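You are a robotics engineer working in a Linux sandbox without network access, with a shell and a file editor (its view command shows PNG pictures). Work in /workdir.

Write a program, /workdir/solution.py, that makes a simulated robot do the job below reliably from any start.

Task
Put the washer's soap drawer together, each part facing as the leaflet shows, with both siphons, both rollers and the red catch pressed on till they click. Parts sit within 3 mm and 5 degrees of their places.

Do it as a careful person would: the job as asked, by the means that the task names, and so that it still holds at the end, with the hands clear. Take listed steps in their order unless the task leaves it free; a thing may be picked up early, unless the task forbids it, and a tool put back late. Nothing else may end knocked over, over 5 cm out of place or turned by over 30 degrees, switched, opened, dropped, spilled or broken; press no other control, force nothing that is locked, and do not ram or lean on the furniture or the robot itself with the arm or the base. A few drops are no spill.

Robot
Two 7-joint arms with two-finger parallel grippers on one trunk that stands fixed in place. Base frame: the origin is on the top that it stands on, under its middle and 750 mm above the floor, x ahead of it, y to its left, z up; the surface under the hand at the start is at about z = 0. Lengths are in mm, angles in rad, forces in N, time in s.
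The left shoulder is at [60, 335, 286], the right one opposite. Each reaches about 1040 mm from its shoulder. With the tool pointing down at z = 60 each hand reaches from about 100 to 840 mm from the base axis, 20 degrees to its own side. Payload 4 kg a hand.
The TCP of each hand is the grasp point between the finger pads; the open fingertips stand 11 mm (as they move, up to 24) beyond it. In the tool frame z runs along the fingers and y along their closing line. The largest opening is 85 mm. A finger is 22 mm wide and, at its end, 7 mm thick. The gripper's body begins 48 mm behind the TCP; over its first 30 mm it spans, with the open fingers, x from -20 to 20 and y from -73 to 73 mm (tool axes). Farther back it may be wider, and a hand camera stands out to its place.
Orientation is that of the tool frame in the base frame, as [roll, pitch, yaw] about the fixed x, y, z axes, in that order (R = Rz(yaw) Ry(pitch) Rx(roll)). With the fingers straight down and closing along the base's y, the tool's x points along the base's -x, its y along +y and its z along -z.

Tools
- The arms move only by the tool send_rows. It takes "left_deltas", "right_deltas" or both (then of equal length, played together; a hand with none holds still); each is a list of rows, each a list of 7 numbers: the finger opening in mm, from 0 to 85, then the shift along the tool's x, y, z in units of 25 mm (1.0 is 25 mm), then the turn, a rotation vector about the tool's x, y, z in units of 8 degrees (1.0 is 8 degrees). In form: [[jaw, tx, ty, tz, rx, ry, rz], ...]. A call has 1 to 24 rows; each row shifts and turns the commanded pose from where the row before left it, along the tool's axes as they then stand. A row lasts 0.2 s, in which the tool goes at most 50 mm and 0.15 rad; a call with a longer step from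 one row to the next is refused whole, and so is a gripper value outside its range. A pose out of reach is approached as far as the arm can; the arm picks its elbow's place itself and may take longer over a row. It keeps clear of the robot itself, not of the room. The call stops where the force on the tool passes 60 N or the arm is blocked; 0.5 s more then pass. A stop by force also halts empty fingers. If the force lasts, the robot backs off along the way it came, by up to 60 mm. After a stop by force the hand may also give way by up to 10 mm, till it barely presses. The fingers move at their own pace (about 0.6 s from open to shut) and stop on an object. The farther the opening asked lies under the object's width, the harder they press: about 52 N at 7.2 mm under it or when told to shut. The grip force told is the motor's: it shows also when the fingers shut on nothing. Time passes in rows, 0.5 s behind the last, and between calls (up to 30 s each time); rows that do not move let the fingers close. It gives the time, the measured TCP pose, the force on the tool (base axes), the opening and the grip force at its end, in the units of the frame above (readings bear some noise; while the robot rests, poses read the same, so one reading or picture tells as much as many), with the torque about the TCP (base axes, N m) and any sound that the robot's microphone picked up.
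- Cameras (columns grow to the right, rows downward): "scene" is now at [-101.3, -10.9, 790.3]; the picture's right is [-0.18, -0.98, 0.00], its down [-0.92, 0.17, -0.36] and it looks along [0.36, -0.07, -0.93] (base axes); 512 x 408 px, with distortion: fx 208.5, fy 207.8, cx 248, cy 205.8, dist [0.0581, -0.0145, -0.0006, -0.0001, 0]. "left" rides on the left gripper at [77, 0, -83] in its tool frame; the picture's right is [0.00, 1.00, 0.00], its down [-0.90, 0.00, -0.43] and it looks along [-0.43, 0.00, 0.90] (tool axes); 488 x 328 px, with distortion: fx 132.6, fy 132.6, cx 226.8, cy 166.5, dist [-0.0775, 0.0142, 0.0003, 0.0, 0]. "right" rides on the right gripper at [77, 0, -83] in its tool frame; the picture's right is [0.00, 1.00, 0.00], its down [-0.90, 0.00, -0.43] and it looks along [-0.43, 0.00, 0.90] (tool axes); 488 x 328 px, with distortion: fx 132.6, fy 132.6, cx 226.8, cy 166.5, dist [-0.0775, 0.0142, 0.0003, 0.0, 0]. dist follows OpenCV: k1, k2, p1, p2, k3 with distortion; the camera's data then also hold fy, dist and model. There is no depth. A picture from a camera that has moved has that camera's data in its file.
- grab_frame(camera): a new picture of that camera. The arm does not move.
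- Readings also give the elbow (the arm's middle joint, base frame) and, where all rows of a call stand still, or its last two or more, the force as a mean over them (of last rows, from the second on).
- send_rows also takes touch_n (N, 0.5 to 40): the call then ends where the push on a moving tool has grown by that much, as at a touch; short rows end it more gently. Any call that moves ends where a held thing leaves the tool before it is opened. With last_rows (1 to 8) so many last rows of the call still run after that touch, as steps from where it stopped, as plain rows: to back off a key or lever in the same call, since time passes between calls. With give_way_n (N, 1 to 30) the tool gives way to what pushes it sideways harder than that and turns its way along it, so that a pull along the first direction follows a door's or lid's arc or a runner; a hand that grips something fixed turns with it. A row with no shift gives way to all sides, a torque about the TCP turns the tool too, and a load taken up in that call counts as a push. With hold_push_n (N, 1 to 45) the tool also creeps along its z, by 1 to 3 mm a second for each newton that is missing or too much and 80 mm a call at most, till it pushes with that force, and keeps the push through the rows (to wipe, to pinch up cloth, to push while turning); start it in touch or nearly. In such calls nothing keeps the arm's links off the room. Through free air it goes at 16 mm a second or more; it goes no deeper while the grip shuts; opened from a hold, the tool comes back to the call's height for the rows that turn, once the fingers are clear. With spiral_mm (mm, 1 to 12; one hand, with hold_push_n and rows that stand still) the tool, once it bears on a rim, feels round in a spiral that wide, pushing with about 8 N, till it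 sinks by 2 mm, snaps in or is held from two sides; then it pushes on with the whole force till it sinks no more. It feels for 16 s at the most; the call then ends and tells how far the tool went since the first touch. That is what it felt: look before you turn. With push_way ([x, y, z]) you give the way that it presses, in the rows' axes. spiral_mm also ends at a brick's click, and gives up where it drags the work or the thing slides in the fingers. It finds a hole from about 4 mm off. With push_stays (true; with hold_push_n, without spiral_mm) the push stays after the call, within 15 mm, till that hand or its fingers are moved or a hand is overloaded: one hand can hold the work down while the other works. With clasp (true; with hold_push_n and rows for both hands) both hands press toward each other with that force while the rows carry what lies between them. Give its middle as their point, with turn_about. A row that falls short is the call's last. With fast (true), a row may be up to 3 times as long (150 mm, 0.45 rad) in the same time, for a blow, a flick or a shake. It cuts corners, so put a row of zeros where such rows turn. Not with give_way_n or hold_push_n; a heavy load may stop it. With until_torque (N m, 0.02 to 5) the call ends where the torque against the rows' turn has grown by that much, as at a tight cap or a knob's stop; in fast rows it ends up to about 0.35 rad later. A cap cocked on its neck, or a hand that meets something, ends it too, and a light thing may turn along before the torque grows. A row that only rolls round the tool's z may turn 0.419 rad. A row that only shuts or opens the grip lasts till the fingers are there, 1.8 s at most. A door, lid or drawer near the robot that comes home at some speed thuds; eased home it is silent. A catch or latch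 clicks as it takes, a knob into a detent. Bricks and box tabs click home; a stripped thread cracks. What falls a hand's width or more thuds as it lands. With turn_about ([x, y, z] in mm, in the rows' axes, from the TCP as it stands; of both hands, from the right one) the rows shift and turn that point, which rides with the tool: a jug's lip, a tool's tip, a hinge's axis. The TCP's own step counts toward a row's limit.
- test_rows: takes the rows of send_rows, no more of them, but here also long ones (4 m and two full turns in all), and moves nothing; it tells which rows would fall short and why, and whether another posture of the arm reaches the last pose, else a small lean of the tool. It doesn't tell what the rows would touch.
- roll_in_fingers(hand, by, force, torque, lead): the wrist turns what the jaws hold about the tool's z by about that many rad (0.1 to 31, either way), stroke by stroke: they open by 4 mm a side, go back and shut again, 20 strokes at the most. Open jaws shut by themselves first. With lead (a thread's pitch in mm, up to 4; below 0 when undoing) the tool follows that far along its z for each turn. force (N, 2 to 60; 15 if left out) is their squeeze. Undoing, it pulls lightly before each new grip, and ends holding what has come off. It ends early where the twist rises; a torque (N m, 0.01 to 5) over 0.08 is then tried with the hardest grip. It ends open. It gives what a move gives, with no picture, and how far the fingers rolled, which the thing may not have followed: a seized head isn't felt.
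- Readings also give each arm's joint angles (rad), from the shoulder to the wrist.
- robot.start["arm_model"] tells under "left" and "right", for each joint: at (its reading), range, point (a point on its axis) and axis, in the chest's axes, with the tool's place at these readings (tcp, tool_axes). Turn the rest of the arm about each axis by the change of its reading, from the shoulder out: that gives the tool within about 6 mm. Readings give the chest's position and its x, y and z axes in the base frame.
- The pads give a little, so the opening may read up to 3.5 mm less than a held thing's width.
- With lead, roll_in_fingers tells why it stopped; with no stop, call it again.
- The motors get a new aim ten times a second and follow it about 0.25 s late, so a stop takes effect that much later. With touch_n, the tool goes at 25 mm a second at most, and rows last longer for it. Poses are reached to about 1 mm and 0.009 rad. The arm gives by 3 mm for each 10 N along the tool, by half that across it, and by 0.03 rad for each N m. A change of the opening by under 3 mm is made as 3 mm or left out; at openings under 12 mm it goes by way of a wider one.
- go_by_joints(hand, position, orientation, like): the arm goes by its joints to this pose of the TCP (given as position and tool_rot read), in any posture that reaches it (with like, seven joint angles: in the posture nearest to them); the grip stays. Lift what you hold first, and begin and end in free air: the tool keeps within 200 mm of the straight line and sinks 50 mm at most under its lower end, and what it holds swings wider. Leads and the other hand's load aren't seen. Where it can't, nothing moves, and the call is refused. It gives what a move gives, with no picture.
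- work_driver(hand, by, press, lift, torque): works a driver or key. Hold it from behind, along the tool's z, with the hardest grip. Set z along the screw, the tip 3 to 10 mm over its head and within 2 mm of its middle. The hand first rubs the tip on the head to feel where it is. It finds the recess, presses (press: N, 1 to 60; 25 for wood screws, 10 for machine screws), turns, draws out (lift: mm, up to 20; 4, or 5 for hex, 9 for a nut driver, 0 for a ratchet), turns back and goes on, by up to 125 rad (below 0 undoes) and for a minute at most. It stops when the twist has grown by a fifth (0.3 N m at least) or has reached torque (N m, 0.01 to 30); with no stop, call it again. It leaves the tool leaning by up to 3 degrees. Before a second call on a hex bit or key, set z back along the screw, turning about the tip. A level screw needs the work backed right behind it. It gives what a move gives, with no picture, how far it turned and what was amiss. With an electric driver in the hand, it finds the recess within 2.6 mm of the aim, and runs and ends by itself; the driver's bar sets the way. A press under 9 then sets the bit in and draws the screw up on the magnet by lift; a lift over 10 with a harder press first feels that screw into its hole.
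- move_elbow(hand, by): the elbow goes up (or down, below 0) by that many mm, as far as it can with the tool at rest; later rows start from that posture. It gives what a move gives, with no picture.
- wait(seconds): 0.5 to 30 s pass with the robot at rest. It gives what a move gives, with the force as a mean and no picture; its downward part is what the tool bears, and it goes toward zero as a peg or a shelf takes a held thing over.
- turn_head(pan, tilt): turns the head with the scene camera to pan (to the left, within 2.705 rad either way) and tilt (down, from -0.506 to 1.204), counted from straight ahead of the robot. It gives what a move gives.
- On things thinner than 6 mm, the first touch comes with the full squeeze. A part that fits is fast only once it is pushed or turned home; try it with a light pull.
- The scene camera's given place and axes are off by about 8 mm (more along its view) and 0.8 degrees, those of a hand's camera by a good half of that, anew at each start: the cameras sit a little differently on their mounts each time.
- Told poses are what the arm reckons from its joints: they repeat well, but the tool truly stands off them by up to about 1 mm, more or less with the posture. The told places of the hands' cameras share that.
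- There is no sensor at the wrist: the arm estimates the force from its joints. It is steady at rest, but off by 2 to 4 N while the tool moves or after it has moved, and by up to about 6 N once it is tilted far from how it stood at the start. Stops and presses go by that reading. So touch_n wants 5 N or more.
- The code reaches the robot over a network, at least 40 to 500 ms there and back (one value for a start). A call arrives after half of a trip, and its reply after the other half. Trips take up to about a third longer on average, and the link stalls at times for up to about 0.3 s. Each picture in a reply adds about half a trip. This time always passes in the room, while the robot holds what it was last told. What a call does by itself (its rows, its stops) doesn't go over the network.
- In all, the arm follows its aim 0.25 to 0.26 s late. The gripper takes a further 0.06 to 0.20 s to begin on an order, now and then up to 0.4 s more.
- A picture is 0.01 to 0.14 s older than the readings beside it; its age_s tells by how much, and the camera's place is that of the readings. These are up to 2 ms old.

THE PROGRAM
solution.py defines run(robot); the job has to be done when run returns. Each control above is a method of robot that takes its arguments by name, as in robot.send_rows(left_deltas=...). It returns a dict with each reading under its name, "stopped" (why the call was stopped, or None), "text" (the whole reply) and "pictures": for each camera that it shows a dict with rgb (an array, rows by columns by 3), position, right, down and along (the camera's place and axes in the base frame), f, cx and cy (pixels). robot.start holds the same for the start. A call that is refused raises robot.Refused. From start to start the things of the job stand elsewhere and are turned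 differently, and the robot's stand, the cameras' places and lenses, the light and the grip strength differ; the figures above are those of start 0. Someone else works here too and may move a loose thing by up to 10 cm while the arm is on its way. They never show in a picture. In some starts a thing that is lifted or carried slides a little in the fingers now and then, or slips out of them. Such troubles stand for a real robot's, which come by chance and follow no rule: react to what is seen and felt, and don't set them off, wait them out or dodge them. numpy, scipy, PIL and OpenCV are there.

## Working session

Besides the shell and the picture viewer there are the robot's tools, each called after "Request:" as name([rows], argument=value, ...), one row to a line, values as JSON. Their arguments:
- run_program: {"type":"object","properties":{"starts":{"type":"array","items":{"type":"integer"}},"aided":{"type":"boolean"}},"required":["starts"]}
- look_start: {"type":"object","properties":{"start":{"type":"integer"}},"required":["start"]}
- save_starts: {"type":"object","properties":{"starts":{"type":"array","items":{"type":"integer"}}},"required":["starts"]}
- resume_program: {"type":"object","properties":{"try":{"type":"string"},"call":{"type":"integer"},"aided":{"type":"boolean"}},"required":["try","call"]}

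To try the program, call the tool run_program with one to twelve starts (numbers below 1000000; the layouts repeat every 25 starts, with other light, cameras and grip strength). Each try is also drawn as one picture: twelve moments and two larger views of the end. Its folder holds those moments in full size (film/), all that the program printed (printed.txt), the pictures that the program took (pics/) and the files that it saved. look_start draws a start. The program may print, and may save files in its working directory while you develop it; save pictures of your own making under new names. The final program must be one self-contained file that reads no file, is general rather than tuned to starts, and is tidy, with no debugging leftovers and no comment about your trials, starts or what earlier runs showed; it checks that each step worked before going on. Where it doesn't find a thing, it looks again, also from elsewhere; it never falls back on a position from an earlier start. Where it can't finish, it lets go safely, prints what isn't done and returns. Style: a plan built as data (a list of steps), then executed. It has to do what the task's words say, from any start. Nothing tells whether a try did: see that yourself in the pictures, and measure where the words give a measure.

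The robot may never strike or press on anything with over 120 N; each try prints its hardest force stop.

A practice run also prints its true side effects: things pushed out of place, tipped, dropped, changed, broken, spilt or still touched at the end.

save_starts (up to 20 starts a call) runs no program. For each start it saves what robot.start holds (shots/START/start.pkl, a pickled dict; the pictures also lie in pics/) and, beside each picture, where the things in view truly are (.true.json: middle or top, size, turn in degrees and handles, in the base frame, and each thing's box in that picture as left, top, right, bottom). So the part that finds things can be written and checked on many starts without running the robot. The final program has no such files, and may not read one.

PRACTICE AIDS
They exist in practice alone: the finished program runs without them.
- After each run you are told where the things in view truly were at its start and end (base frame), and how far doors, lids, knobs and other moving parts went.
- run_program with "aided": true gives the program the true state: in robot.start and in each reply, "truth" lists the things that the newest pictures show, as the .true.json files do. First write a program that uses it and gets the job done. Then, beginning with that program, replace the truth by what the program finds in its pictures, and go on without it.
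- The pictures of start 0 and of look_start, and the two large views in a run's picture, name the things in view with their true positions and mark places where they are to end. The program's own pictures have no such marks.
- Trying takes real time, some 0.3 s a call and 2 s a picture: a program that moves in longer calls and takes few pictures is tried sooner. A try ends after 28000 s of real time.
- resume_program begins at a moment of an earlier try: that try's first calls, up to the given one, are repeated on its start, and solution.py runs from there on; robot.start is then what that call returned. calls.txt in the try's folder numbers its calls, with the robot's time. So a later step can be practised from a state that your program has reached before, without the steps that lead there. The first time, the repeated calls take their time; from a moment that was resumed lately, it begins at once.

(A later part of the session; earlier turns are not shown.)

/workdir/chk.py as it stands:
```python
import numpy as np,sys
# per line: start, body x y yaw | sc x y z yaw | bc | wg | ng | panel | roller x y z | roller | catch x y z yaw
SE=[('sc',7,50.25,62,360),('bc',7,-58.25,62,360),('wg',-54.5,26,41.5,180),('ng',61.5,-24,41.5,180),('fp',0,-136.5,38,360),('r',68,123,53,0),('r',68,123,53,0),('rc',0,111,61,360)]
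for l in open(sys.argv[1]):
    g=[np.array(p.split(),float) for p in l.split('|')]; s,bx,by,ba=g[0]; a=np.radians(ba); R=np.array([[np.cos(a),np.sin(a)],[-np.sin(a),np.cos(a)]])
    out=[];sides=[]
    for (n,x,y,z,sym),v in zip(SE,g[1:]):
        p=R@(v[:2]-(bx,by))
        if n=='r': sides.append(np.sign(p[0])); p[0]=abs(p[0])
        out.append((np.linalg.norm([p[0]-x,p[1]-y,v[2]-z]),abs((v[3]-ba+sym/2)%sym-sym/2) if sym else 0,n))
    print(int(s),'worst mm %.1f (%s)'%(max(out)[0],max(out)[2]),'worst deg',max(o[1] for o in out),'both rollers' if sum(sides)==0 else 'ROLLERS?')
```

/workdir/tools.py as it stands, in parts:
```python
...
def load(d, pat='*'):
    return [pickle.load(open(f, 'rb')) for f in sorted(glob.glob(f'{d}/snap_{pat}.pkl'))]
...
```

View /workdir/runs/039_start611/film.png

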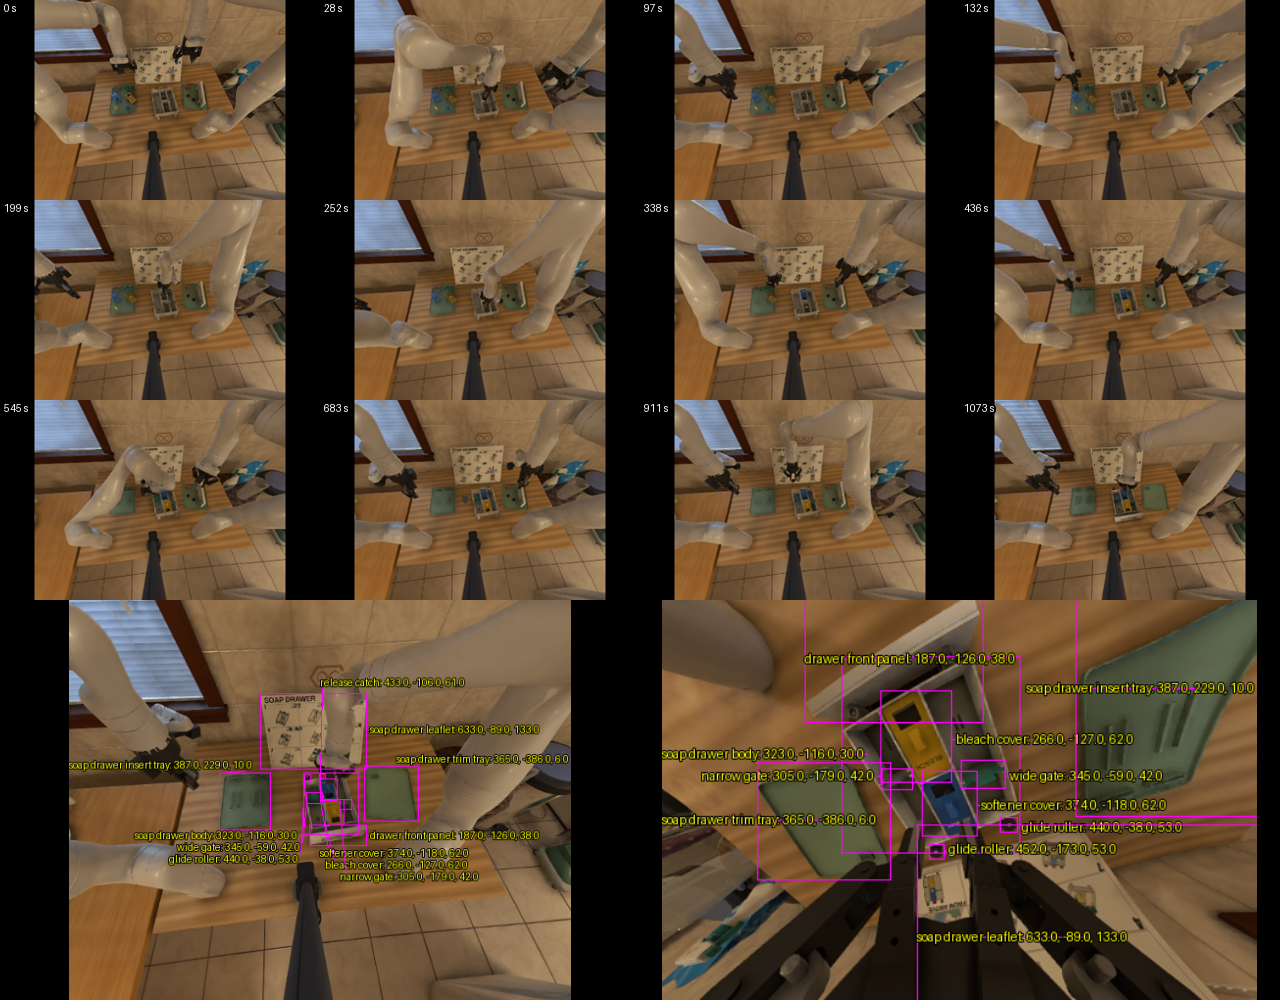

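Request:
run_program(starts=[701,702,705,708,710,712,714,717,719,721,723,724])

```text
start 701: the program ran to its end; ended at 646 s after 328 calls; force stops 0; side effects: none; picture: runs/040_start701/film.png
truly, at the start (base frame, mm): soap drawer body middle [308.0, -125.0, 30.0], turned 164.0 degrees; softener cover middle [307.0, 274.0, 22.0], turned 171.0 degrees; bleach cover middle [234.0, 170.0, 21.0], turned 80.0 degrees; wide gate middle [417.0, 190.0, 42.0], turned -100.0 degrees; narrow gate middle [433.0, 280.0, 42.0], turned -100.0 degrees; drawer front panel middle [334.0, -446.0, 41.0], turned 5.0 degrees; softener siphon middle [232.0, 225.0, 24.0], turned -100.0 degrees; bleach siphon middle [248.0, 313.0, 24.0], turned -100.0 degrees; glide roller middle [265.0, -403.0, 11.0], turned 27.0 degrees; glide roller middle [322.0, -356.0, 11.0], turned -85.0 degrees; release catch middle [399.0, -350.0, 19.0], turned -85.0 degrees; soap drawer leaflet middle [589.0, -59.0, 133.0], turned -90.0 degrees; soap drawer insert tray middle [328.0, 253.0, 10.0], turned -100.0 degrees; soap drawer trim tray middle [331.0, -410.0, 6.0], turned -85.0 degrees
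truly, at the end (base frame, mm): soap drawer body middle [305.0, -115.0, 30.0], turned 165.0 degrees; softener cover middle [285.0, -161.0, 62.0], turned 165.0 degrees; bleach cover middle [313.0, -57.0, 62.0], turned 165.0 degrees; wide gate middle [350.0, -155.0, 42.0], turned 165.0 degrees; narrow gate middle [252.0, -75.0, 42.0], turned 164.0 degrees; drawer front panel middle [341.0, 17.0, 38.0], turned 165.0 degrees; glide roller middle [207.0, -216.0, 53.0], turned 33.0 degrees; glide roller middle [338.0, -252.0, 53.0], turned -9.0 degrees; release catch middle [276.0, -222.0, 61.0], turned 164.0 degrees; soap drawer leaflet middle [589.0, -59.0, 133.0], turned -90.0 degrees; soap drawer insert tray middle [329.0, 253.0, 10.0], turned -100.0 degrees; soap drawer trim tray middle [331.0, -410.0, 6.0], turned -85.0 degrees
truly, parts that move: spray bottle trigger turns from 0 (shut) to 20 (open) degrees: -0 at the start, -0 to -0 on the way, -0 at the end
softener cover: it doesn't go in
done

start 702: the program ran to its end; ended at 807 s after 351 calls; force stops 0; side effects: none; picture: runs/040_start702/film.png
truly, at the start (base frame, mm): soap drawer body middle [294.0, -194.0, 30.0], turned -169.0 degrees; softener cover middle [306.0, 140.0, 22.0], turned 89.0 degrees; bleach cover middle [431.0, 165.0, 18.0], turned -171.0 degrees; wide gate middle [403.0, 57.0, 42.0], turned -82.0 degrees; narrow gate middle [390.0, 148.0, 42.0], turned -82.0 degrees; drawer front panel middle [328.0, -555.0, 41.0], turned -5.0 degrees; softener siphon middle [217.0, 32.0, 24.0], turned -82.0 degrees; bleach siphon middle [204.0, 121.0, 24.0], turned -82.0 degrees; glide roller middle [256.0, -458.0, 11.0], turned -95.0 degrees; glide roller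 middle [331.0, -464.0, 11.0], turned -95.0 degrees; release catch middle [407.0, -470.0, 19.0], turned -95.0 degrees; soap drawer trim tray middle [331.0, -519.0, 6.0], turned -95.0 degrees; soap drawer leaflet middle [585.0, -200.0, 133.0], turned -90.0 degrees; spray bottle trigger middle [450.0, -849.0, 97.0], turned to -0.0 degrees (shut 0.0, open 20.0); soap drawer insert tray middle [300.0, 90.0, 10.0], turned -82.0 degrees
truly, at the end (base frame, mm): soap drawer body middle [289.0, -194.0, 30.0], turned -168.0 degrees; softener cover middle [293.0, -243.0, 62.0], turned -168.0 degrees; bleach cover middle [270.0, -138.0, 62.0], turned -168.0 degrees; wide gate middle [348.0, -208.0, 42.0], turned 12.0 degrees; narrow gate middle [224.0, -183.0, 42.0], turned 12.0 degrees; drawer front panel middle [260.0, -60.0, 38.0], turned -168.0 degrees; glide roller middle [248.0, -328.0, 53.0], turned -149.0 degrees; glide roller middle [381.0, -300.0, 53.0], turned -158.0 degrees; release catch middle [312.0, -302.0, 61.0], turned -168.0 degrees; soap drawer leaflet middle [585.0, -200.0, 133.0], turned -90.0 degrees; soap drawer insert tray middle [299.0, 89.0, 10.0], turned -82.0 degrees; soap drawer trim tray middle [331.0, -519.0, 6.0], turned -95.0 degrees
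truly, parts that move: spray bottle trigger turns from 0 (shut) to 20 (open) degrees: -0 at the start, -0 to -0 on the way, -0 at the end
done

start 705: the program ran to its end; ended at 638 s after 317 calls; force stops 0; side effects: none; picture: runs/040_start705/film.png
truly, at the start (base frame, mm): soap drawer body middle [305.0, -115.0, 30.0], turned -112.0 degrees; softener cover middle [300.0, 262.0, 22.0], turned 0.0 degrees; bleach cover middle [319.0, 140.0, 22.0], turned -77.0 degrees; wide gate middle [415.0, 161.0, 42.0], turned -77.0 degrees; narrow gate middle [394.0, 250.0, 42.0], turned -77.0 degrees; drawer front panel middle [354.0, -498.0, 41.0], turned 7.0 degrees; softener siphon middle [232.0, 119.0, 24.0], turned -77.0 degrees; bleach siphon middle [211.0, 206.0, 24.0], turned -77.0 degrees; glide roller middle [239.0, -413.0, 11.0], turned -105.0 degrees; glide roller middle [338.0, -409.0, 11.0], turned -83.0 degrees; release catch middle [415.0, -400.0, 19.0], turned -83.0 degrees; soap drawer leaflet middle [583.0, -25.0, 133.0], turned -92.0 degrees; soap drawer trim tray middle [350.0, -463.0, 6.0], turned -83.0 degrees; soap drawer insert tray middle [309.0, 183.0, 10.0], turned -77.0 degrees; spray bottle trigger middle [450.0, -749.0, 97.0], turned to -0.0 degrees (shut 0.0, open 20.0)
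truly, at the end (base frame, mm): soap drawer body middle [307.0, -123.0, 30.0], turned -111.0 degrees; softener cover middle [351.0, -147.0, 62.0], turned -111.0 degrees; bleach cover middle [251.0, -108.0, 62.0], turned -111.0 degrees; wide gate middle [352.0, -82.0, 42.0], turned 69.0 degrees; narrow gate middle [263.0, -171.0, 42.0], turned 68.0 degrees; drawer front panel middle [180.0, -73.0, 38.0], turned -111.0 degrees; softener siphon middle [351.0, -148.0, 28.0], turned -18.0 degrees; glide roller middle [397.0, -231.0, 53.0], turned -117.0 degrees; glide roller middle [447.0, -105.0, 53.0], turned -46.0 degrees; release catch middle [410.0, -164.0, 61.0], turned -112.0 degrees; soap drawer leaflet middle [583.0, -25.0, 133.0], turned -92.0 degrees; soap drawer insert tray middle [309.0, 184.0, 10.0], turned -76.0 degrees; soap drawer trim tray middle [350.0, -463.0, 6.0], turned -83.0 degrees
truly, parts that move: spray bottle trigger turns from 0 (shut) to 20 (open) degrees: -0 at the start, -0 to -0 on the way, -0 at the end
done

start 708: the program ran to its end; ended at 715 s after 349 calls; force stops 0; side effects: none; picture: runs/040_start708/film.png
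truly, at the start (base frame, mm): soap drawer body middle [261.0, -88.0, 30.0], turned -93.0 degrees; softener cover middle [279.0, 370.0, 21.0], turned -136.0 degrees; bleach cover middle [278.0, 155.0, 19.0], turned -12.0 degrees; wide gate middle [375.0, 231.0, 42.0], turned -85.0 degrees; narrow gate middle [367.0, 322.0, 42.0], turned -85.0 degrees; drawer front panel middle [271.0, -371.0, 41.0], turned -9.0 degrees; softener siphon middle [188.0, 217.0, 24.0], turned -85.0 degrees; bleach siphon middle [180.0, 307.0, 24.0], turned -85.0 degrees; glide roller middle [200.0, -307.0, 11.0], turned 9.0 degrees; glide roller middle [280.0, -280.0, 11.0], turned -99.0 degrees; release catch middle [356.0, -292.0, 19.0], turned -99.0 degrees; soap drawer leaflet middle [538.0, -19.0, 133.0], turned -89.0 degrees; soap drawer insert tray middle [274.0, 269.0, 10.0], turned -85.0 degrees; soap drawer trim tray middle [277.0, -335.0, 6.0], turned -99.0 degrees
truly, at the end (base frame, mm): soap drawer body middle [263.0, -95.0, 30.0], turned -93.0 degrees; softener cover middle [312.0, -105.0, 62.0], turned -93.0 degrees; bleach cover middle [204.0, -99.0, 62.0], turned -93.0 degrees; wide gate middle [292.0, -42.0, 42.0], turned -93.0 degrees; narrow gate middle [235.0, -155.0, 42.0], turned -93.0 degrees; drawer front panel middle [126.0, -87.0, 38.0], turned -93.0 degrees; softener siphon middle [312.0, -105.0, 28.0], turned 43.0 degrees; glide roller middle [381.0, -170.0, 53.0], turned 153.0 degrees; glide roller middle [389.0, -34.0, 53.0], turned -135.0 degrees; release catch middle [373.0, -101.0, 61.0], turned -93.0 degrees; soap drawer leaflet middle [538.0, -19.0, 133.0], turned -89.0 degrees; soap drawer trim tray middle [277.0, -335.0, 6.0], turned -99.0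 degrees; soap drawer insert tray middle [274.0, 268.0, 10.0], turned -84.0 degrees
truly, parts that move: spray bottle trigger turns from 0 (shut) to 20 (open) degrees: -0 at the start, -0 to -0 on the way, -0 at the end
front panel: the right arm is blocked: there is no clear way
done

start 710: the program ran to its end; ended at 638 s after 326 calls; force stops 0; side effects: none; picture: runs/040_start710/film.png
truly, at the start (base frame, mm): soap drawer body middle [317.0, -140.0, 30.0], turned 78.0 degrees; softener cover middle [332.0, 305.0, 22.0], turned 132.0 degrees; bleach cover middle [295.0, 193.0, 22.0], turned -108.0 degrees; wide gate middle [387.0, 160.0, 42.0], turned -108.0 degrees; narrow gate middle [416.0, 247.0, 42.0], turned -108.0 degrees; drawer front panel middle [313.0, -504.0, 41.0], turned -13.0 degrees; softener siphon middle [209.0, 221.0, 24.0], turned -108.0 degrees; bleach siphon middle [238.0, 307.0, 24.0], turned -108.0 degrees; glide roller middle [212.0, -530.0, 11.0], turned -80.0 degrees; glide roller middle [329.0, -415.0, 11.0], turned -103.0 degrees; release catch middle [404.0, -433.0, 19.0], turned -103.0 degrees; soap drawer leaflet middle [585.0, -100.0, 133.0], turned -90.0 degrees; soap drawer insert tray middle [309.0, 236.0, 10.0], turned -108.0 degrees; soap drawer trim tray middle [321.0, -470.0, 6.0], turned -103.0 degrees; spray bottle trigger middle [450.0, -749.0, 97.0], turned to -0.0 degrees (shut 0.0, open 20.0)
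truly, at the end (base frame, mm): soap drawer body middle [315.0, -140.0, 30.0], turned 79.0 degrees; softener cover middle [268.0, -125.0, 62.0], turned 79.0 degrees; bleach cover middle [374.0, -145.0, 62.0], turned 79.0 degrees; wide gate middle [279.0, -189.0, 42.0], turned -101.0 degrees; narrow gate middle [350.0, -85.0, 42.0], turned -101.0 degrees; drawer front panel middle [450.0, -166.0, 38.0], turned 79.0 degrees; glide roller middle [207.0, -51.0, 53.0], turned 8.0 degrees; glide roller middle [182.0, -184.0, 53.0], turned 141.0 degrees; release catch middle [207.0, -120.0, 61.0], turned 79.0 degrees; soap drawer leaflet middle [585.0, -100.0, 133.0], turned -90.0 degrees; soap drawer insert tray middle [308.0, 235.0, 10.0], turned -108.0 degrees; soap drawer trim tray middle [321.0, -470.0, 6.0], turned -104.0 degrees
truly, parts that move: spray bottle trigger turns from 0 (shut) to 20 (open) degrees: -0 at the start, -0 to -0 on the way, -0 at the end
done

start 712: the program ran to its end; ended at 655 s after 315 calls; force stops 0; side effects: none; picture: runs/040_start712/film.png
truly, at the start (base frame, mm): soap drawer body middle [264.0, -81.0, 30.0], turned -106.0 degrees; softener cover middle [281.0, 346.0, 22.0], turned -103.0 degrees; bleach cover middle [260.0, 222.0, 22.0], turned -135.0 degrees; wide gate middle [355.0, 233.0, 42.0], turned -103.0 degrees; narrow gate middle [376.0, 323.0, 42.0], turned -103.0 degrees; drawer front panel middle [267.0, -419.0, 41.0], turned 2.0 degrees; softener siphon middle [172.0, 279.0, 24.0], turned -103.0 degrees; bleach siphon middle [193.0, 366.0, 24.0], turned -103.0 degrees; glide roller middle [184.0, -331.0, 11.0], turned -88.0 degrees; glide roller middle [259.0, -328.0,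 11.0], turned -88.0 degrees; release catch middle [336.0, -326.0, 19.0], turned -88.0 degrees; soap drawer leaflet middle [536.0, -61.0, 133.0], turned -90.0 degrees; soap drawer insert tray middle [270.0, 302.0, 10.0], turned -103.0 degrees; soap drawer trim tray middle [266.0, -383.0, 6.0], turned -88.0 degrees
truly, at the end (base frame, mm): soap drawer body middle [265.0, -82.0, 30.0], turned -106.0 degrees; softener cover middle [312.0, -102.0, 62.0], turned -106.0 degrees; bleach cover middle [208.0, -72.0, 62.0], turned -106.0 degrees; wide gate middle [305.0, -36.0, 42.0], turned -106.0 degrees; narrow gate middle [225.0, -133.0, 42.0], turned 74.0 degrees; drawer front panel middle [134.0, -43.0, 38.0], turned -106.0 degrees; softener siphon middle [312.0, -103.0, 28.0], turned -2.0 degrees; glide roller middle [403.0, -51.0, 53.0], turned 60.0 degrees; glide roller middle [364.0, -182.0, 53.0], turned 28.0 degrees; release catch middle [371.0, -113.0, 61.0], turned -106.0 degrees; soap drawer leaflet middle [536.0, -61.0, 133.0], turned -90.0 degrees; soap drawer insert tray middle [269.0, 302.0, 10.0], turned -103.0 degrees; soap drawer trim tray middle [266.0, -383.0, 6.0], turned -88.0 degrees
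truly, parts that move: spray bottle trigger turns from 0 (shut) to 20 (open) degrees: -0 at the start, -0 to -0 on the way, -0 at the end
done

start 714: the program ran to its end; ended at 835 s after 361 calls; force stops 0; side effects: none; picture: runs/040_start714/film.png
truly, at the start (base frame, mm): soap drawer body middle [259.0, -122.0, 30.0], turned 148.0 degrees; softener cover middle [302.0, 233.0, 21.0], turned -65.0 degrees; bleach cover middle [272.0, 114.0, 21.0], turned -141.0 degrees; wide gate middle [376.0, 162.0, 42.0], turned -94.0 degrees; narrow gate middle [382.0, 254.0, 42.0], turned -94.0 degrees; drawer front panel middle [273.0, -460.0, 41.0], turned 2.0 degrees; softener siphon middle [189.0, 175.0, 24.0], turned -94.0 degrees; bleach siphon middle [194.0, 265.0, 24.0], turned -94.0 degrees; glide roller middle [191.0, -416.0, 11.0], turned -82.0 degrees; glide roller middle [265.0, -370.0, 11.0], turned -88.0 degrees; release catch middle [342.0, -367.0, 19.0], turned -88.0 degrees; spray bottle trigger middle [400.0, -749.0, 97.0], turned to -0.0 degrees (shut 0.0, open 20.0); soap drawer leaflet middle [532.0, -163.0, 133.0], turned -90.0 degrees; soap drawer trim tray middle [272.0, -424.0, 6.0], turned -88.0 degrees; soap drawer insert tray middle [281.0, 215.0, 10.0], turned -94.0 degrees; spray bottle middle [400.0, -785.0, 7.0], turned -90.0 degrees
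truly, at the end (base frame, mm): soap drawer body middle [262.0, -122.0, 30.0], turned 149.0 degrees; softener cover middle [231.0, -161.0, 62.0], turned 149.0 degrees; bleach cover middle [286.0, -68.0, 62.0], turned 149.0 degrees; wide gate middle [295.0, -173.0, 42.0], turned 149.0 degrees; narrow gate middle [221.0, -71.0, 42.0], turned -31.0 degrees; drawer front panel middle [332.0, -4.0, 38.0], turned 149.0 degrees; glide roller middle [140.0, -193.0, 53.0], turned -56.0 degrees; glide roller middle [257.0, -262.0, 53.0], turned -76.0 degrees; release catch middle [205.0, -217.0, 61.0], turned 149.0 degrees; soap drawer leaflet middle [532.0, -163.0, 133.0], turned -90.0 degrees; soap drawer insert tray middle [282.0, 215.0, 10.0], turned -94.0 degrees; soap drawer trim tray middle [272.0, -424.0, 6.0], turned -88.0 degrees
truly, parts that move: spray bottle trigger turns from 0 (shut) to 20 (open) degrees: -0 at the start, -0 to -0 on the way, -0 at the end
left roller: it isn't where it was seen
right roller: the left arm is blocked: the place is out of reach
done

start 717: the program ran to its end; ended at 656 s after 326 calls; force stops 0; side effects: none; picture: runs/040_start717/film.png
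truly, at the start (base frame, mm): soap drawer body middle [310.0, -152.0, 30.0], turned 177.0 degrees; softener cover middle [297.0, 249.0, 19.0], turned 101.0 degrees; bleach cover middle [301.0, 175.0, 20.0], turned -68.0 degrees; wide gate middle [420.0, 138.0, 42.0], turned -78.0 degrees; narrow gate middle [401.0, 228.0, 42.0], turned -78.0 degrees; drawer front panel middle [308.0, -464.0, 41.0], turned -8.0 degrees; softener siphon middle [235.0, 101.0, 24.0], turned -78.0 degrees; bleach siphon middle [217.0, 189.0, 24.0], turned -78.0 degrees; glide roller middle [254.0, -366.0, 11.0], turned -60.0 degrees; glide roller middle [315.0, -373.0, 11.0], turned -98.0 degrees; release catch middle [392.0, -384.0, 19.0], turned -98.0 degrees; soap drawer leaflet middle [580.0, -68.0, 133.0], turned -90.0 degrees; soap drawer trim tray middle [313.0, -428.0, 6.0], turned -98.0 degrees; soap drawer insert tray middle [314.0, 164.0, 10.0], turned -78.0 degrees
truly, at the end (base frame, mm): soap drawer body middle [311.0, -157.0, 30.0], turned 179.0 degrees; softener cover middle [303.0, -207.0, 62.0], turned 179.0 degrees; bleach cover middle [305.0, -99.0, 62.0], turned 179.0 degrees; wide gate middle [366.0, -184.0, 42.0], turned -1.0 degrees; narrow gate middle [251.0, -132.0, 42.0], turned -1.0 degrees; drawer front panel middle [313.0, -20.0, 38.0], turned 179.0 degrees; glide roller middle [377.0, -281.0, 53.0], turned -45.0 degrees; glide roller middle [241.0, -279.0, 53.0], turned -88.0 degrees; release catch middle [310.0, -267.0, 61.0], turned 179.0 degrees; soap drawer leaflet middle [580.0, -68.0, 133.0], turned -90.0 degrees; soap drawer trim tray middle [312.0, -428.0, 6.0], turned -98.0 degrees; soap drawer insert tray middle [314.0, 164.0, 10.0],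 turned -78.0 degrees
truly, parts that move: spray bottle trigger turns from 0 (shut) to 20 (open) degrees: -0 at the start, -0 to -0 on the way, -0 at the end
done

start 719: the program ran to its end; ended at 636 s after 316 calls; force stops 0; side effects: none; picture: runs/040_start719/film.png
truly, at the start (base frame, mm): soap drawer body middle [240.0, -82.0, 30.0], turned -126.0 degrees; softener cover middle [286.0, 281.0, 20.0], turned -90.0 degrees; bleach cover middle [257.0, 172.0, 21.0], turned 175.0 degrees; wide gate middle [369.0, 221.0, 42.0], turned -86.0 degrees; narrow gate middle [363.0, 313.0, 42.0], turned -86.0 degrees; drawer front panel middle [270.0, -416.0, 41.0], turned 0.0 degrees; softener siphon middle [181.0, 211.0, 24.0], turned -86.0 degrees; bleach siphon middle [175.0, 301.0, 24.0], turned -86.0 degrees; glide roller middle [238.0, -514.0, 7.0], turned 134.0 degrees; glide roller middle [265.0, -325.0, 11.0], turned -90.0 degrees; release catch middle [342.0, -325.0, 19.0], turned -90.0 degrees; soap drawer leaflet middle [526.0, -20.0, 133.0], turned -87.0 degrees; soap drawer trim tray middle [270.0, -380.0, 6.0], turned -90.0 degrees; soap drawer insert tray middle [268.0, 262.0, 10.0], turned -86.0 degrees
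truly, at the end (base frame, mm): soap drawer body middle [240.0, -85.0, 30.0], turned -127.0 degrees; softener cover middle [276.0, -119.0, 62.0], turned -127.0 degrees; bleach cover middle [190.0, -56.0, 62.0], turned -126.0 degrees; wide gate middle [294.0, -56.0, 42.0], turned -127.0 degrees; narrow gate middle [184.0, -120.0, 42.0], turned 53.0 degrees; drawer front panel middle [130.0, -3.0, 38.0], turned -127.0 degrees; glide roller middle [299.0, -212.0, 53.0], turned 148.0 degrees; glide roller middle [380.0, -103.0, 53.0], turned 9.0 degrees; release catch middle [329.0, -150.0, 61.0], turned -127.0 degrees; soap drawer leaflet middle [526.0, -20.0, 133.0], turned -87.0 degrees; soap drawer insert tray middle [268.0, 262.0, 10.0], turned -86.0 degrees; soap drawer trim tray middle [270.0, -381.0, 6.0], turned -90.0 degrees
truly, parts that move: spray bottle trigger turns from 0 (shut) to 20 (open) degrees: -0 at the start, -0 to -0 on the way, -0 at the end
done

start 721: the program ran to its end; ended at 634 s after 328 calls; force stops 0; side effects: none; picture: runs/040_start721/film.png
truly, at the start (base frame, mm): soap drawer body middle [362.0, 218.0, 30.0], turned 78.0 degrees; softener cover middle [338.0, 560.0, 19.0], turned -100.0 degrees; bleach cover middle [382.0, 423.0, 22.0], turned 26.0 degrees; wide gate middle [460.0, 403.0, 42.0], turned -90.0 degrees; narrow gate middle [460.0, 495.0, 42.0], turned -90.0 degrees; drawer front panel middle [368.0, -196.0, 41.0], turned -12.0 degrees; softener siphon middle [272.0, 405.0, 24.0], turned -90.0 degrees; bleach siphon middle [272.0, 495.0, 24.0], turned -90.0 degrees; glide roller middle [287.0, -113.0, 11.0], turned 65.0 degrees; glide roller middle [382.0, -107.0, 11.0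], turned -102.0 degrees; release catch middle [457.0, -123.0, 19.0], turned -102.0 degrees; soap drawer trim tray middle [375.0, -162.0, 6.0], turned -102.0 degrees; soap drawer leaflet middle [635.0, 150.0, 133.0], turned -90.0 degrees; soap drawer insert tray middle [362.0, 450.0, 10.0], turned -90.0 degrees
truly, at the end (base frame, mm): soap drawer body middle [371.0, 227.0, 30.0], turned 77.0 degrees; softener cover middle [323.0, 245.0, 62.0], turned 77.0 degrees; bleach cover middle [429.0, 222.0, 62.0], turned 77.0 degrees; wide gate middle [334.0, 180.0, 42.0], turned -102.0 degrees; narrow gate middle [408.0, 282.0, 42.0], turned -103.0 degrees; drawer front panel middle [504.0, 197.0, 38.0], turned 77.0 degrees; glide roller middle [266.0, 321.0, 53.0], turned -16.0 degrees; glide roller middle [236.0, 188.0, 53.0], turned 47.0 degrees; release catch middle [263.0, 252.0, 61.0], turned 78.0 degrees; soap drawer leaflet middle [639.0, 149.0, 133.0], turned -91.0 degrees; soap drawer insert tray middle [361.0, 450.0, 10.0], turned -90.0 degrees; spray bottle trigger middle [500.0, -499.0, 97.0], turned to -0.0 degrees (shut 0.0, open 20.0); soap drawer trim tray middle [375.0, -162.0, 6.0], turned -102.0 degrees
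truly, parts that move: spray bottle trigger turns from 0 (shut) to 20 (open) degrees: -0 at the start, -0 to -0 on the way, -0 at the end
softener cover: it doesn't go in
done

start 723: the program ran to its end; ended at 658 s after 317 calls; force stops 0; side effects: none; picture: runs/040_start723/film.png
truly, at the start (base frame, mm): soap drawer body middle [354.0, 222.0, 30.0], turned -92.0 degrees; softener cover middle [370.0, 552.0, 21.0], turned 33.0 degrees; bleach cover middle [343.0, 426.0, 22.0], turned -94.0 degrees; wide gate middle [440.0, 416.0, 42.0], turned -94.0 degrees; narrow gate middle [447.0, 508.0, 42.0], turned -94.0 degrees; drawer front panel middle [367.0, -174.0, 41.0], turned -1.0 degrees; softener siphon middle [253.0, 433.0, 24.0], turned -94.0 degrees; bleach siphon middle [260.0, 523.0, 24.0], turned -94.0 degrees; glide roller middle [309.0, -109.0, 11.0], turned -14.0 degrees; glide roller middle [364.0, -83.0, 11.0], turned -91.0 degrees; release catch middle [441.0, -85.0, 19.0], turned -91.0 degrees; soap drawer insert tray middle [346.0, 471.0, 10.0], turned -94.0 degrees; soap drawer trim tray middle [368.0, -138.0, 6.0], turned -91.0 degrees; soap drawer leaflet middle [625.0, 175.0, 133.0], turned -92.0 degrees
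truly, at the end (base frame, mm): soap drawer body middle [357.0, 219.0, 30.0], turned -91.0 degrees; softener cover middle [407.0, 211.0, 62.0], turned -91.0 degrees; bleach cover middle [299.0, 214.0, 62.0], turned -92.0 degrees; wide gate middle [385.0, 273.0, 42.0], turned -91.0 degrees; narrow gate middle [332.0, 159.0, 42.0], turned -91.0 degrees; drawer front panel middle [220.0, 223.0, 38.0], turned -91.0 degrees; glide roller middle [478.0, 148.0, 53.0], turned -74.0 degrees; glide roller middle [482.0, 284.0, 53.0], turned 116.0 degrees; release catch middle [468.0, 217.0, 61.0], turned -91.0 degrees; soap drawer leaflet middle [625.0, 175.0, 133.0], turned -92.0 degrees; soap drawer insert tray middle [346.0, 470.0, 10.0], turned -95.0 degrees; soap drawer trim tray middle [368.0, -138.0, 6.0], turned -91.0 degrees; spray bottle trigger middle [500.0, -499.0, 97.0], turned to -0.0 degrees (shut 0.0, open 20.0)
truly, parts that move: spray bottle trigger turns from 0 (shut) to 20 (open) degrees: -0 at the start, -0 to -0 on the way, -0 at the end
done

start 724: the program ran to its end; ended at 716 s after 333 calls; force stops 0; side effects: none; picture: runs/040_start724/film.png
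truly, at the start (base frame, mm): soap drawer body middle [275.0, -139.0, 30.0], turned -109.0 degrees; softener cover middle [278.0, 255.0, 22.0], turned 22.0 degrees; bleach cover middle [314.0, 139.0, 21.0], turned 82.0 degrees; wide gate middle [416.0, 129.0, 42.0], turned -81.0 degrees; narrow gate middle [402.0, 220.0, 42.0], turned -81.0 degrees; drawer front panel middle [324.0, -442.0, 41.0], turned 8.0 degrees; softener siphon middle [230.0, 102.0, 24.0], turned -81.0 degrees; bleach siphon middle [216.0, 191.0, 24.0], turned -81.0 degrees; glide roller middle [238.0, -400.0, 11.0], turned -6.0 degrees; glide roller middle [307.0, -353.0, 11.0], turned -82.0 degrees; release catch middle [383.0, -343.0, 19.0], turned -82.0 degrees; soap drawer leaflet middle [578.0, -109.0, 133.0], turned -90.0 degrees; soap drawer insert tray middle [312.0, 160.0, 10.0], turned -81.0 degrees; soap drawer trim tray middle [319.0, -407.0, 6.0], turned -82.0 degrees
truly, at the end (base frame, mm): soap drawer body middle [264.0, -148.0, 30.0], turned -110.0 degrees; softener cover middle [309.0, -171.0, 62.0], turned -110.0 degrees; bleach cover middle [207.0, -135.0, 62.0], turned -110.0 degrees; wide gate middle [306.0, -106.0, 42.0], turned -110.0 degrees; narrow gate middle [221.0, -198.0, 42.0], turned -110.0 degrees; drawer front panel middle [135.0, -103.0, 38.0], turned -110.0 degrees; glide roller middle [357.0, -253.0, 53.0], turned 85.0 degrees; glide roller middle [403.0, -125.0, 53.0], turned 146.0 degrees; release catch middle [368.0, -185.0, 61.0], turned -110.0 degrees; soap drawer leaflet middle [578.0, -109.0, 133.0], turned -90.0 degrees; soap drawer trim tray middle [319.0, -407.0, 6.0], turned -82.0 degrees; soap drawer insert tray middle [311.0, 160.0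, 10.0], turned -81.0 degrees
truly, parts that move: spray bottle trigger turns from 0 (shut) to 20 (open) degrees: -0 at the start, -0 to -0 on the way, -0 at the end
softener cover: it doesn't go in
done
```

```bash
cd /workdir && cat > e040.txt <<'E'
701 305 -115 165|285 -161 62 165|313 -57 62 165|350 -155 42 165|252 -75 42 164|341 17 38 165|207 -216 53|338 -252 53|276 -222 61 164
702 289 -194 -168|293 -243 62 -168|270 -138 62 -168|348 -208 42 12|224 -183 42 12|260 -60 38 -168|248 -328 53|381 -300 53|312 -302 61 -168
705 307 -123 -111|351 -147 62 -111|251 -108 62 -111|352 -82 42 69|263 -171 42 68|180 -73 38 -111|397 -231 53|447 -105 53|410 -164 61 -112
708 263 -95 -93|312 -105 62 -93|204 -99 62 -93|292 -42 42 -93|235 -155 42 -93|126 -87 38 -93|381 -170 53|389 -34 53|373 -101 61 -93
710 315 -140 79|268 -125 62 79|374 -145 62 79|279 -189 42 -101|350 -85 42 -101|450 -166 38 79|207 -51 53|182 -184 53|207 -120 61 79
712 265 -82 -106|312 -102 62 -106|208 -72 62 -106|305 -36 42 -106|225 -133 42 74|134 -43 38 -106|403 -51 53|364 -182 53|371 -113 61 -106
714 262 -122 149|231 -161 62 149|286 -68 62 149|295 -173 42 149|221 -71 42 -31|332 -4 38 149|140 -193 53|257 -262 53|205 -217 61 149
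717 311 -157 179|303 -207 62 179|305 -99 62 179|366 -184 42 -1|251 -132 42 -1|313 -20 38 179|377 -281 53|241 -279 53|310 -267 61 179
719 240 -85 -127|276 -119 62 -127|190 -56 62 -126|294 -56 42 -127|184 -120 42 53|130 -3 38 -127|299 -212 53|380 -103 53|329 -150 61 -127
721 371 227 77|323 245 62 77|429 222 62 77|334 180 42 -102|408 282 42 -103|504 197 38 77|266 321 53|236 188 53|263 252 61 78
723 357 219 -91|407 211 62 -91|299 214 62 -92|385 273 42 -91|332 159 42 -91|220 223 38 -91|478 148 53|482 284 53|468 217 61 -91
724 264 -148 -110|309 -171 62 -110|207 -135 62 -110|306 -106 42 -110|221 -198 42 -110|135 -103 38 -110|357 -253 53|403 -125 53|368 -185 61 -110
E
python chk.py e040.txt
cat > q2.py <<'E'
import numpy as np,json,glob,cv2
ims=[]
for run in ('039','040'):
  for l in open(f'e{run}.txt'):
    g=[np.array(p.split(),float) for p in l.split('|')]; s=int(g[0][0]); seat=g[2][:2]; mid=(g[1][:2]+seat)/2; hits=[]
    for f in sorted(glob.glob(f'runs/{run}_start{s}/pics/*.json')):
        if 'scene' in f: continue
        d=json.load(open(f)); p,r,dn,a=(np.array(d[k]) for k in('position','right','down','along'))
        x=-.9*dn-.43*a; z=-.43*dn+.9*a; tcp=p-77*x+83*z
        if np.linalg.norm(tcp[:2]-seat)<25 and 175<tcp[2]<195: hits.append((f,p,r,dn,a,d))
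    f,p,r,dn,a,d=hits[1]; q=np.r_[mid,40]-p; u=d['cx']+d['f']*(q@r)/(q@a); v=d['cy']+d['f']*(q@dn)/(q@a)
    im=cv2.getRectSubPix(cv2.imread(f[:-5]+'.png'),(130,130),(float(u),float(v))); im=cv2.resize(np.clip(im*(120/im.mean()),0,255).astype(np.uint8),(250,250),interpolation=cv2.INTER_CUBIC)
    cv2.putText(im,str(s),(4,18),0,.6,(0,255,255),2); ims.append(im)
cv2.imwrite('o.png',np.vstack([np.hstack(ims[k:k+6]) for k in range(0,24,6)]))
E
python q2.py; cmp solution.py final_v2.py && cmp solution.py runs/040_start724/solution.py && echo same
```

```text
701 worst mm 1.3 (wg) worst deg 1.0 both rollers
702 worst mm 1.7 (sc) worst deg 0.0 both rollers
705 worst mm 1.6 (r) worst deg 1.0 both rollers
708 worst mm 1.4 (r) worst deg 0.0 both rollers
710 worst mm 1.8 (sc) worst deg 0.0 both rollers
712 worst mm 1.6 (ng) worst deg 0.0 both rollers
714 worst mm 1.5 (ng) worst deg 0.0 both rollers
717 worst mm 1.4 (rc) worst deg 0.0 both rollers
719 worst mm 2.2 (r) worst deg 1.0 both rollers
721 worst mm 1.3 (bc) worst deg 1.0 both rollers
723 worst mm 1.7 (fp) worst deg 1.0 both rollers
724 worst mm 1.8 (fp) worst deg 0.0 both rollers
same
```

View /workdir/o.png

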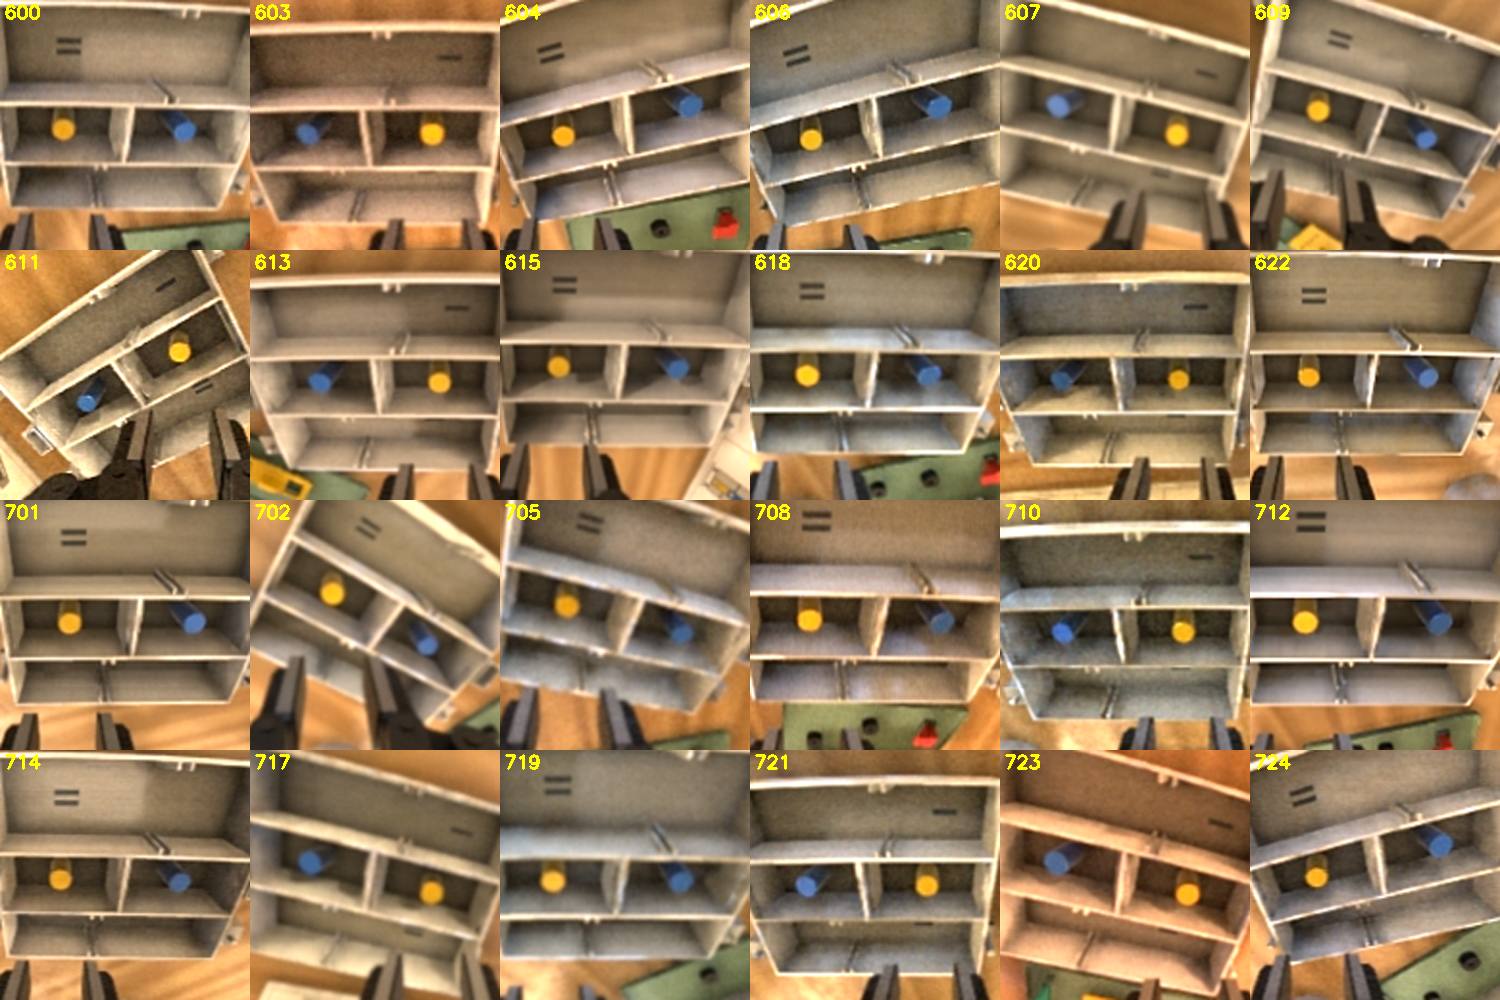

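```bash
cd /workdir && cmp solution.py final_v2.py && echo "same as the tested build" && python3 -m py_compile solution.py && echo compiles && wc -l solution.py && (grep -nE "open\(|pickle|imread|imwrite|np\.load|np\.save|truth" solution.py || echo "no file access, no truth")
```

```text
same as the tested build
compiles
1864 solution.py
no file access, no truth
```

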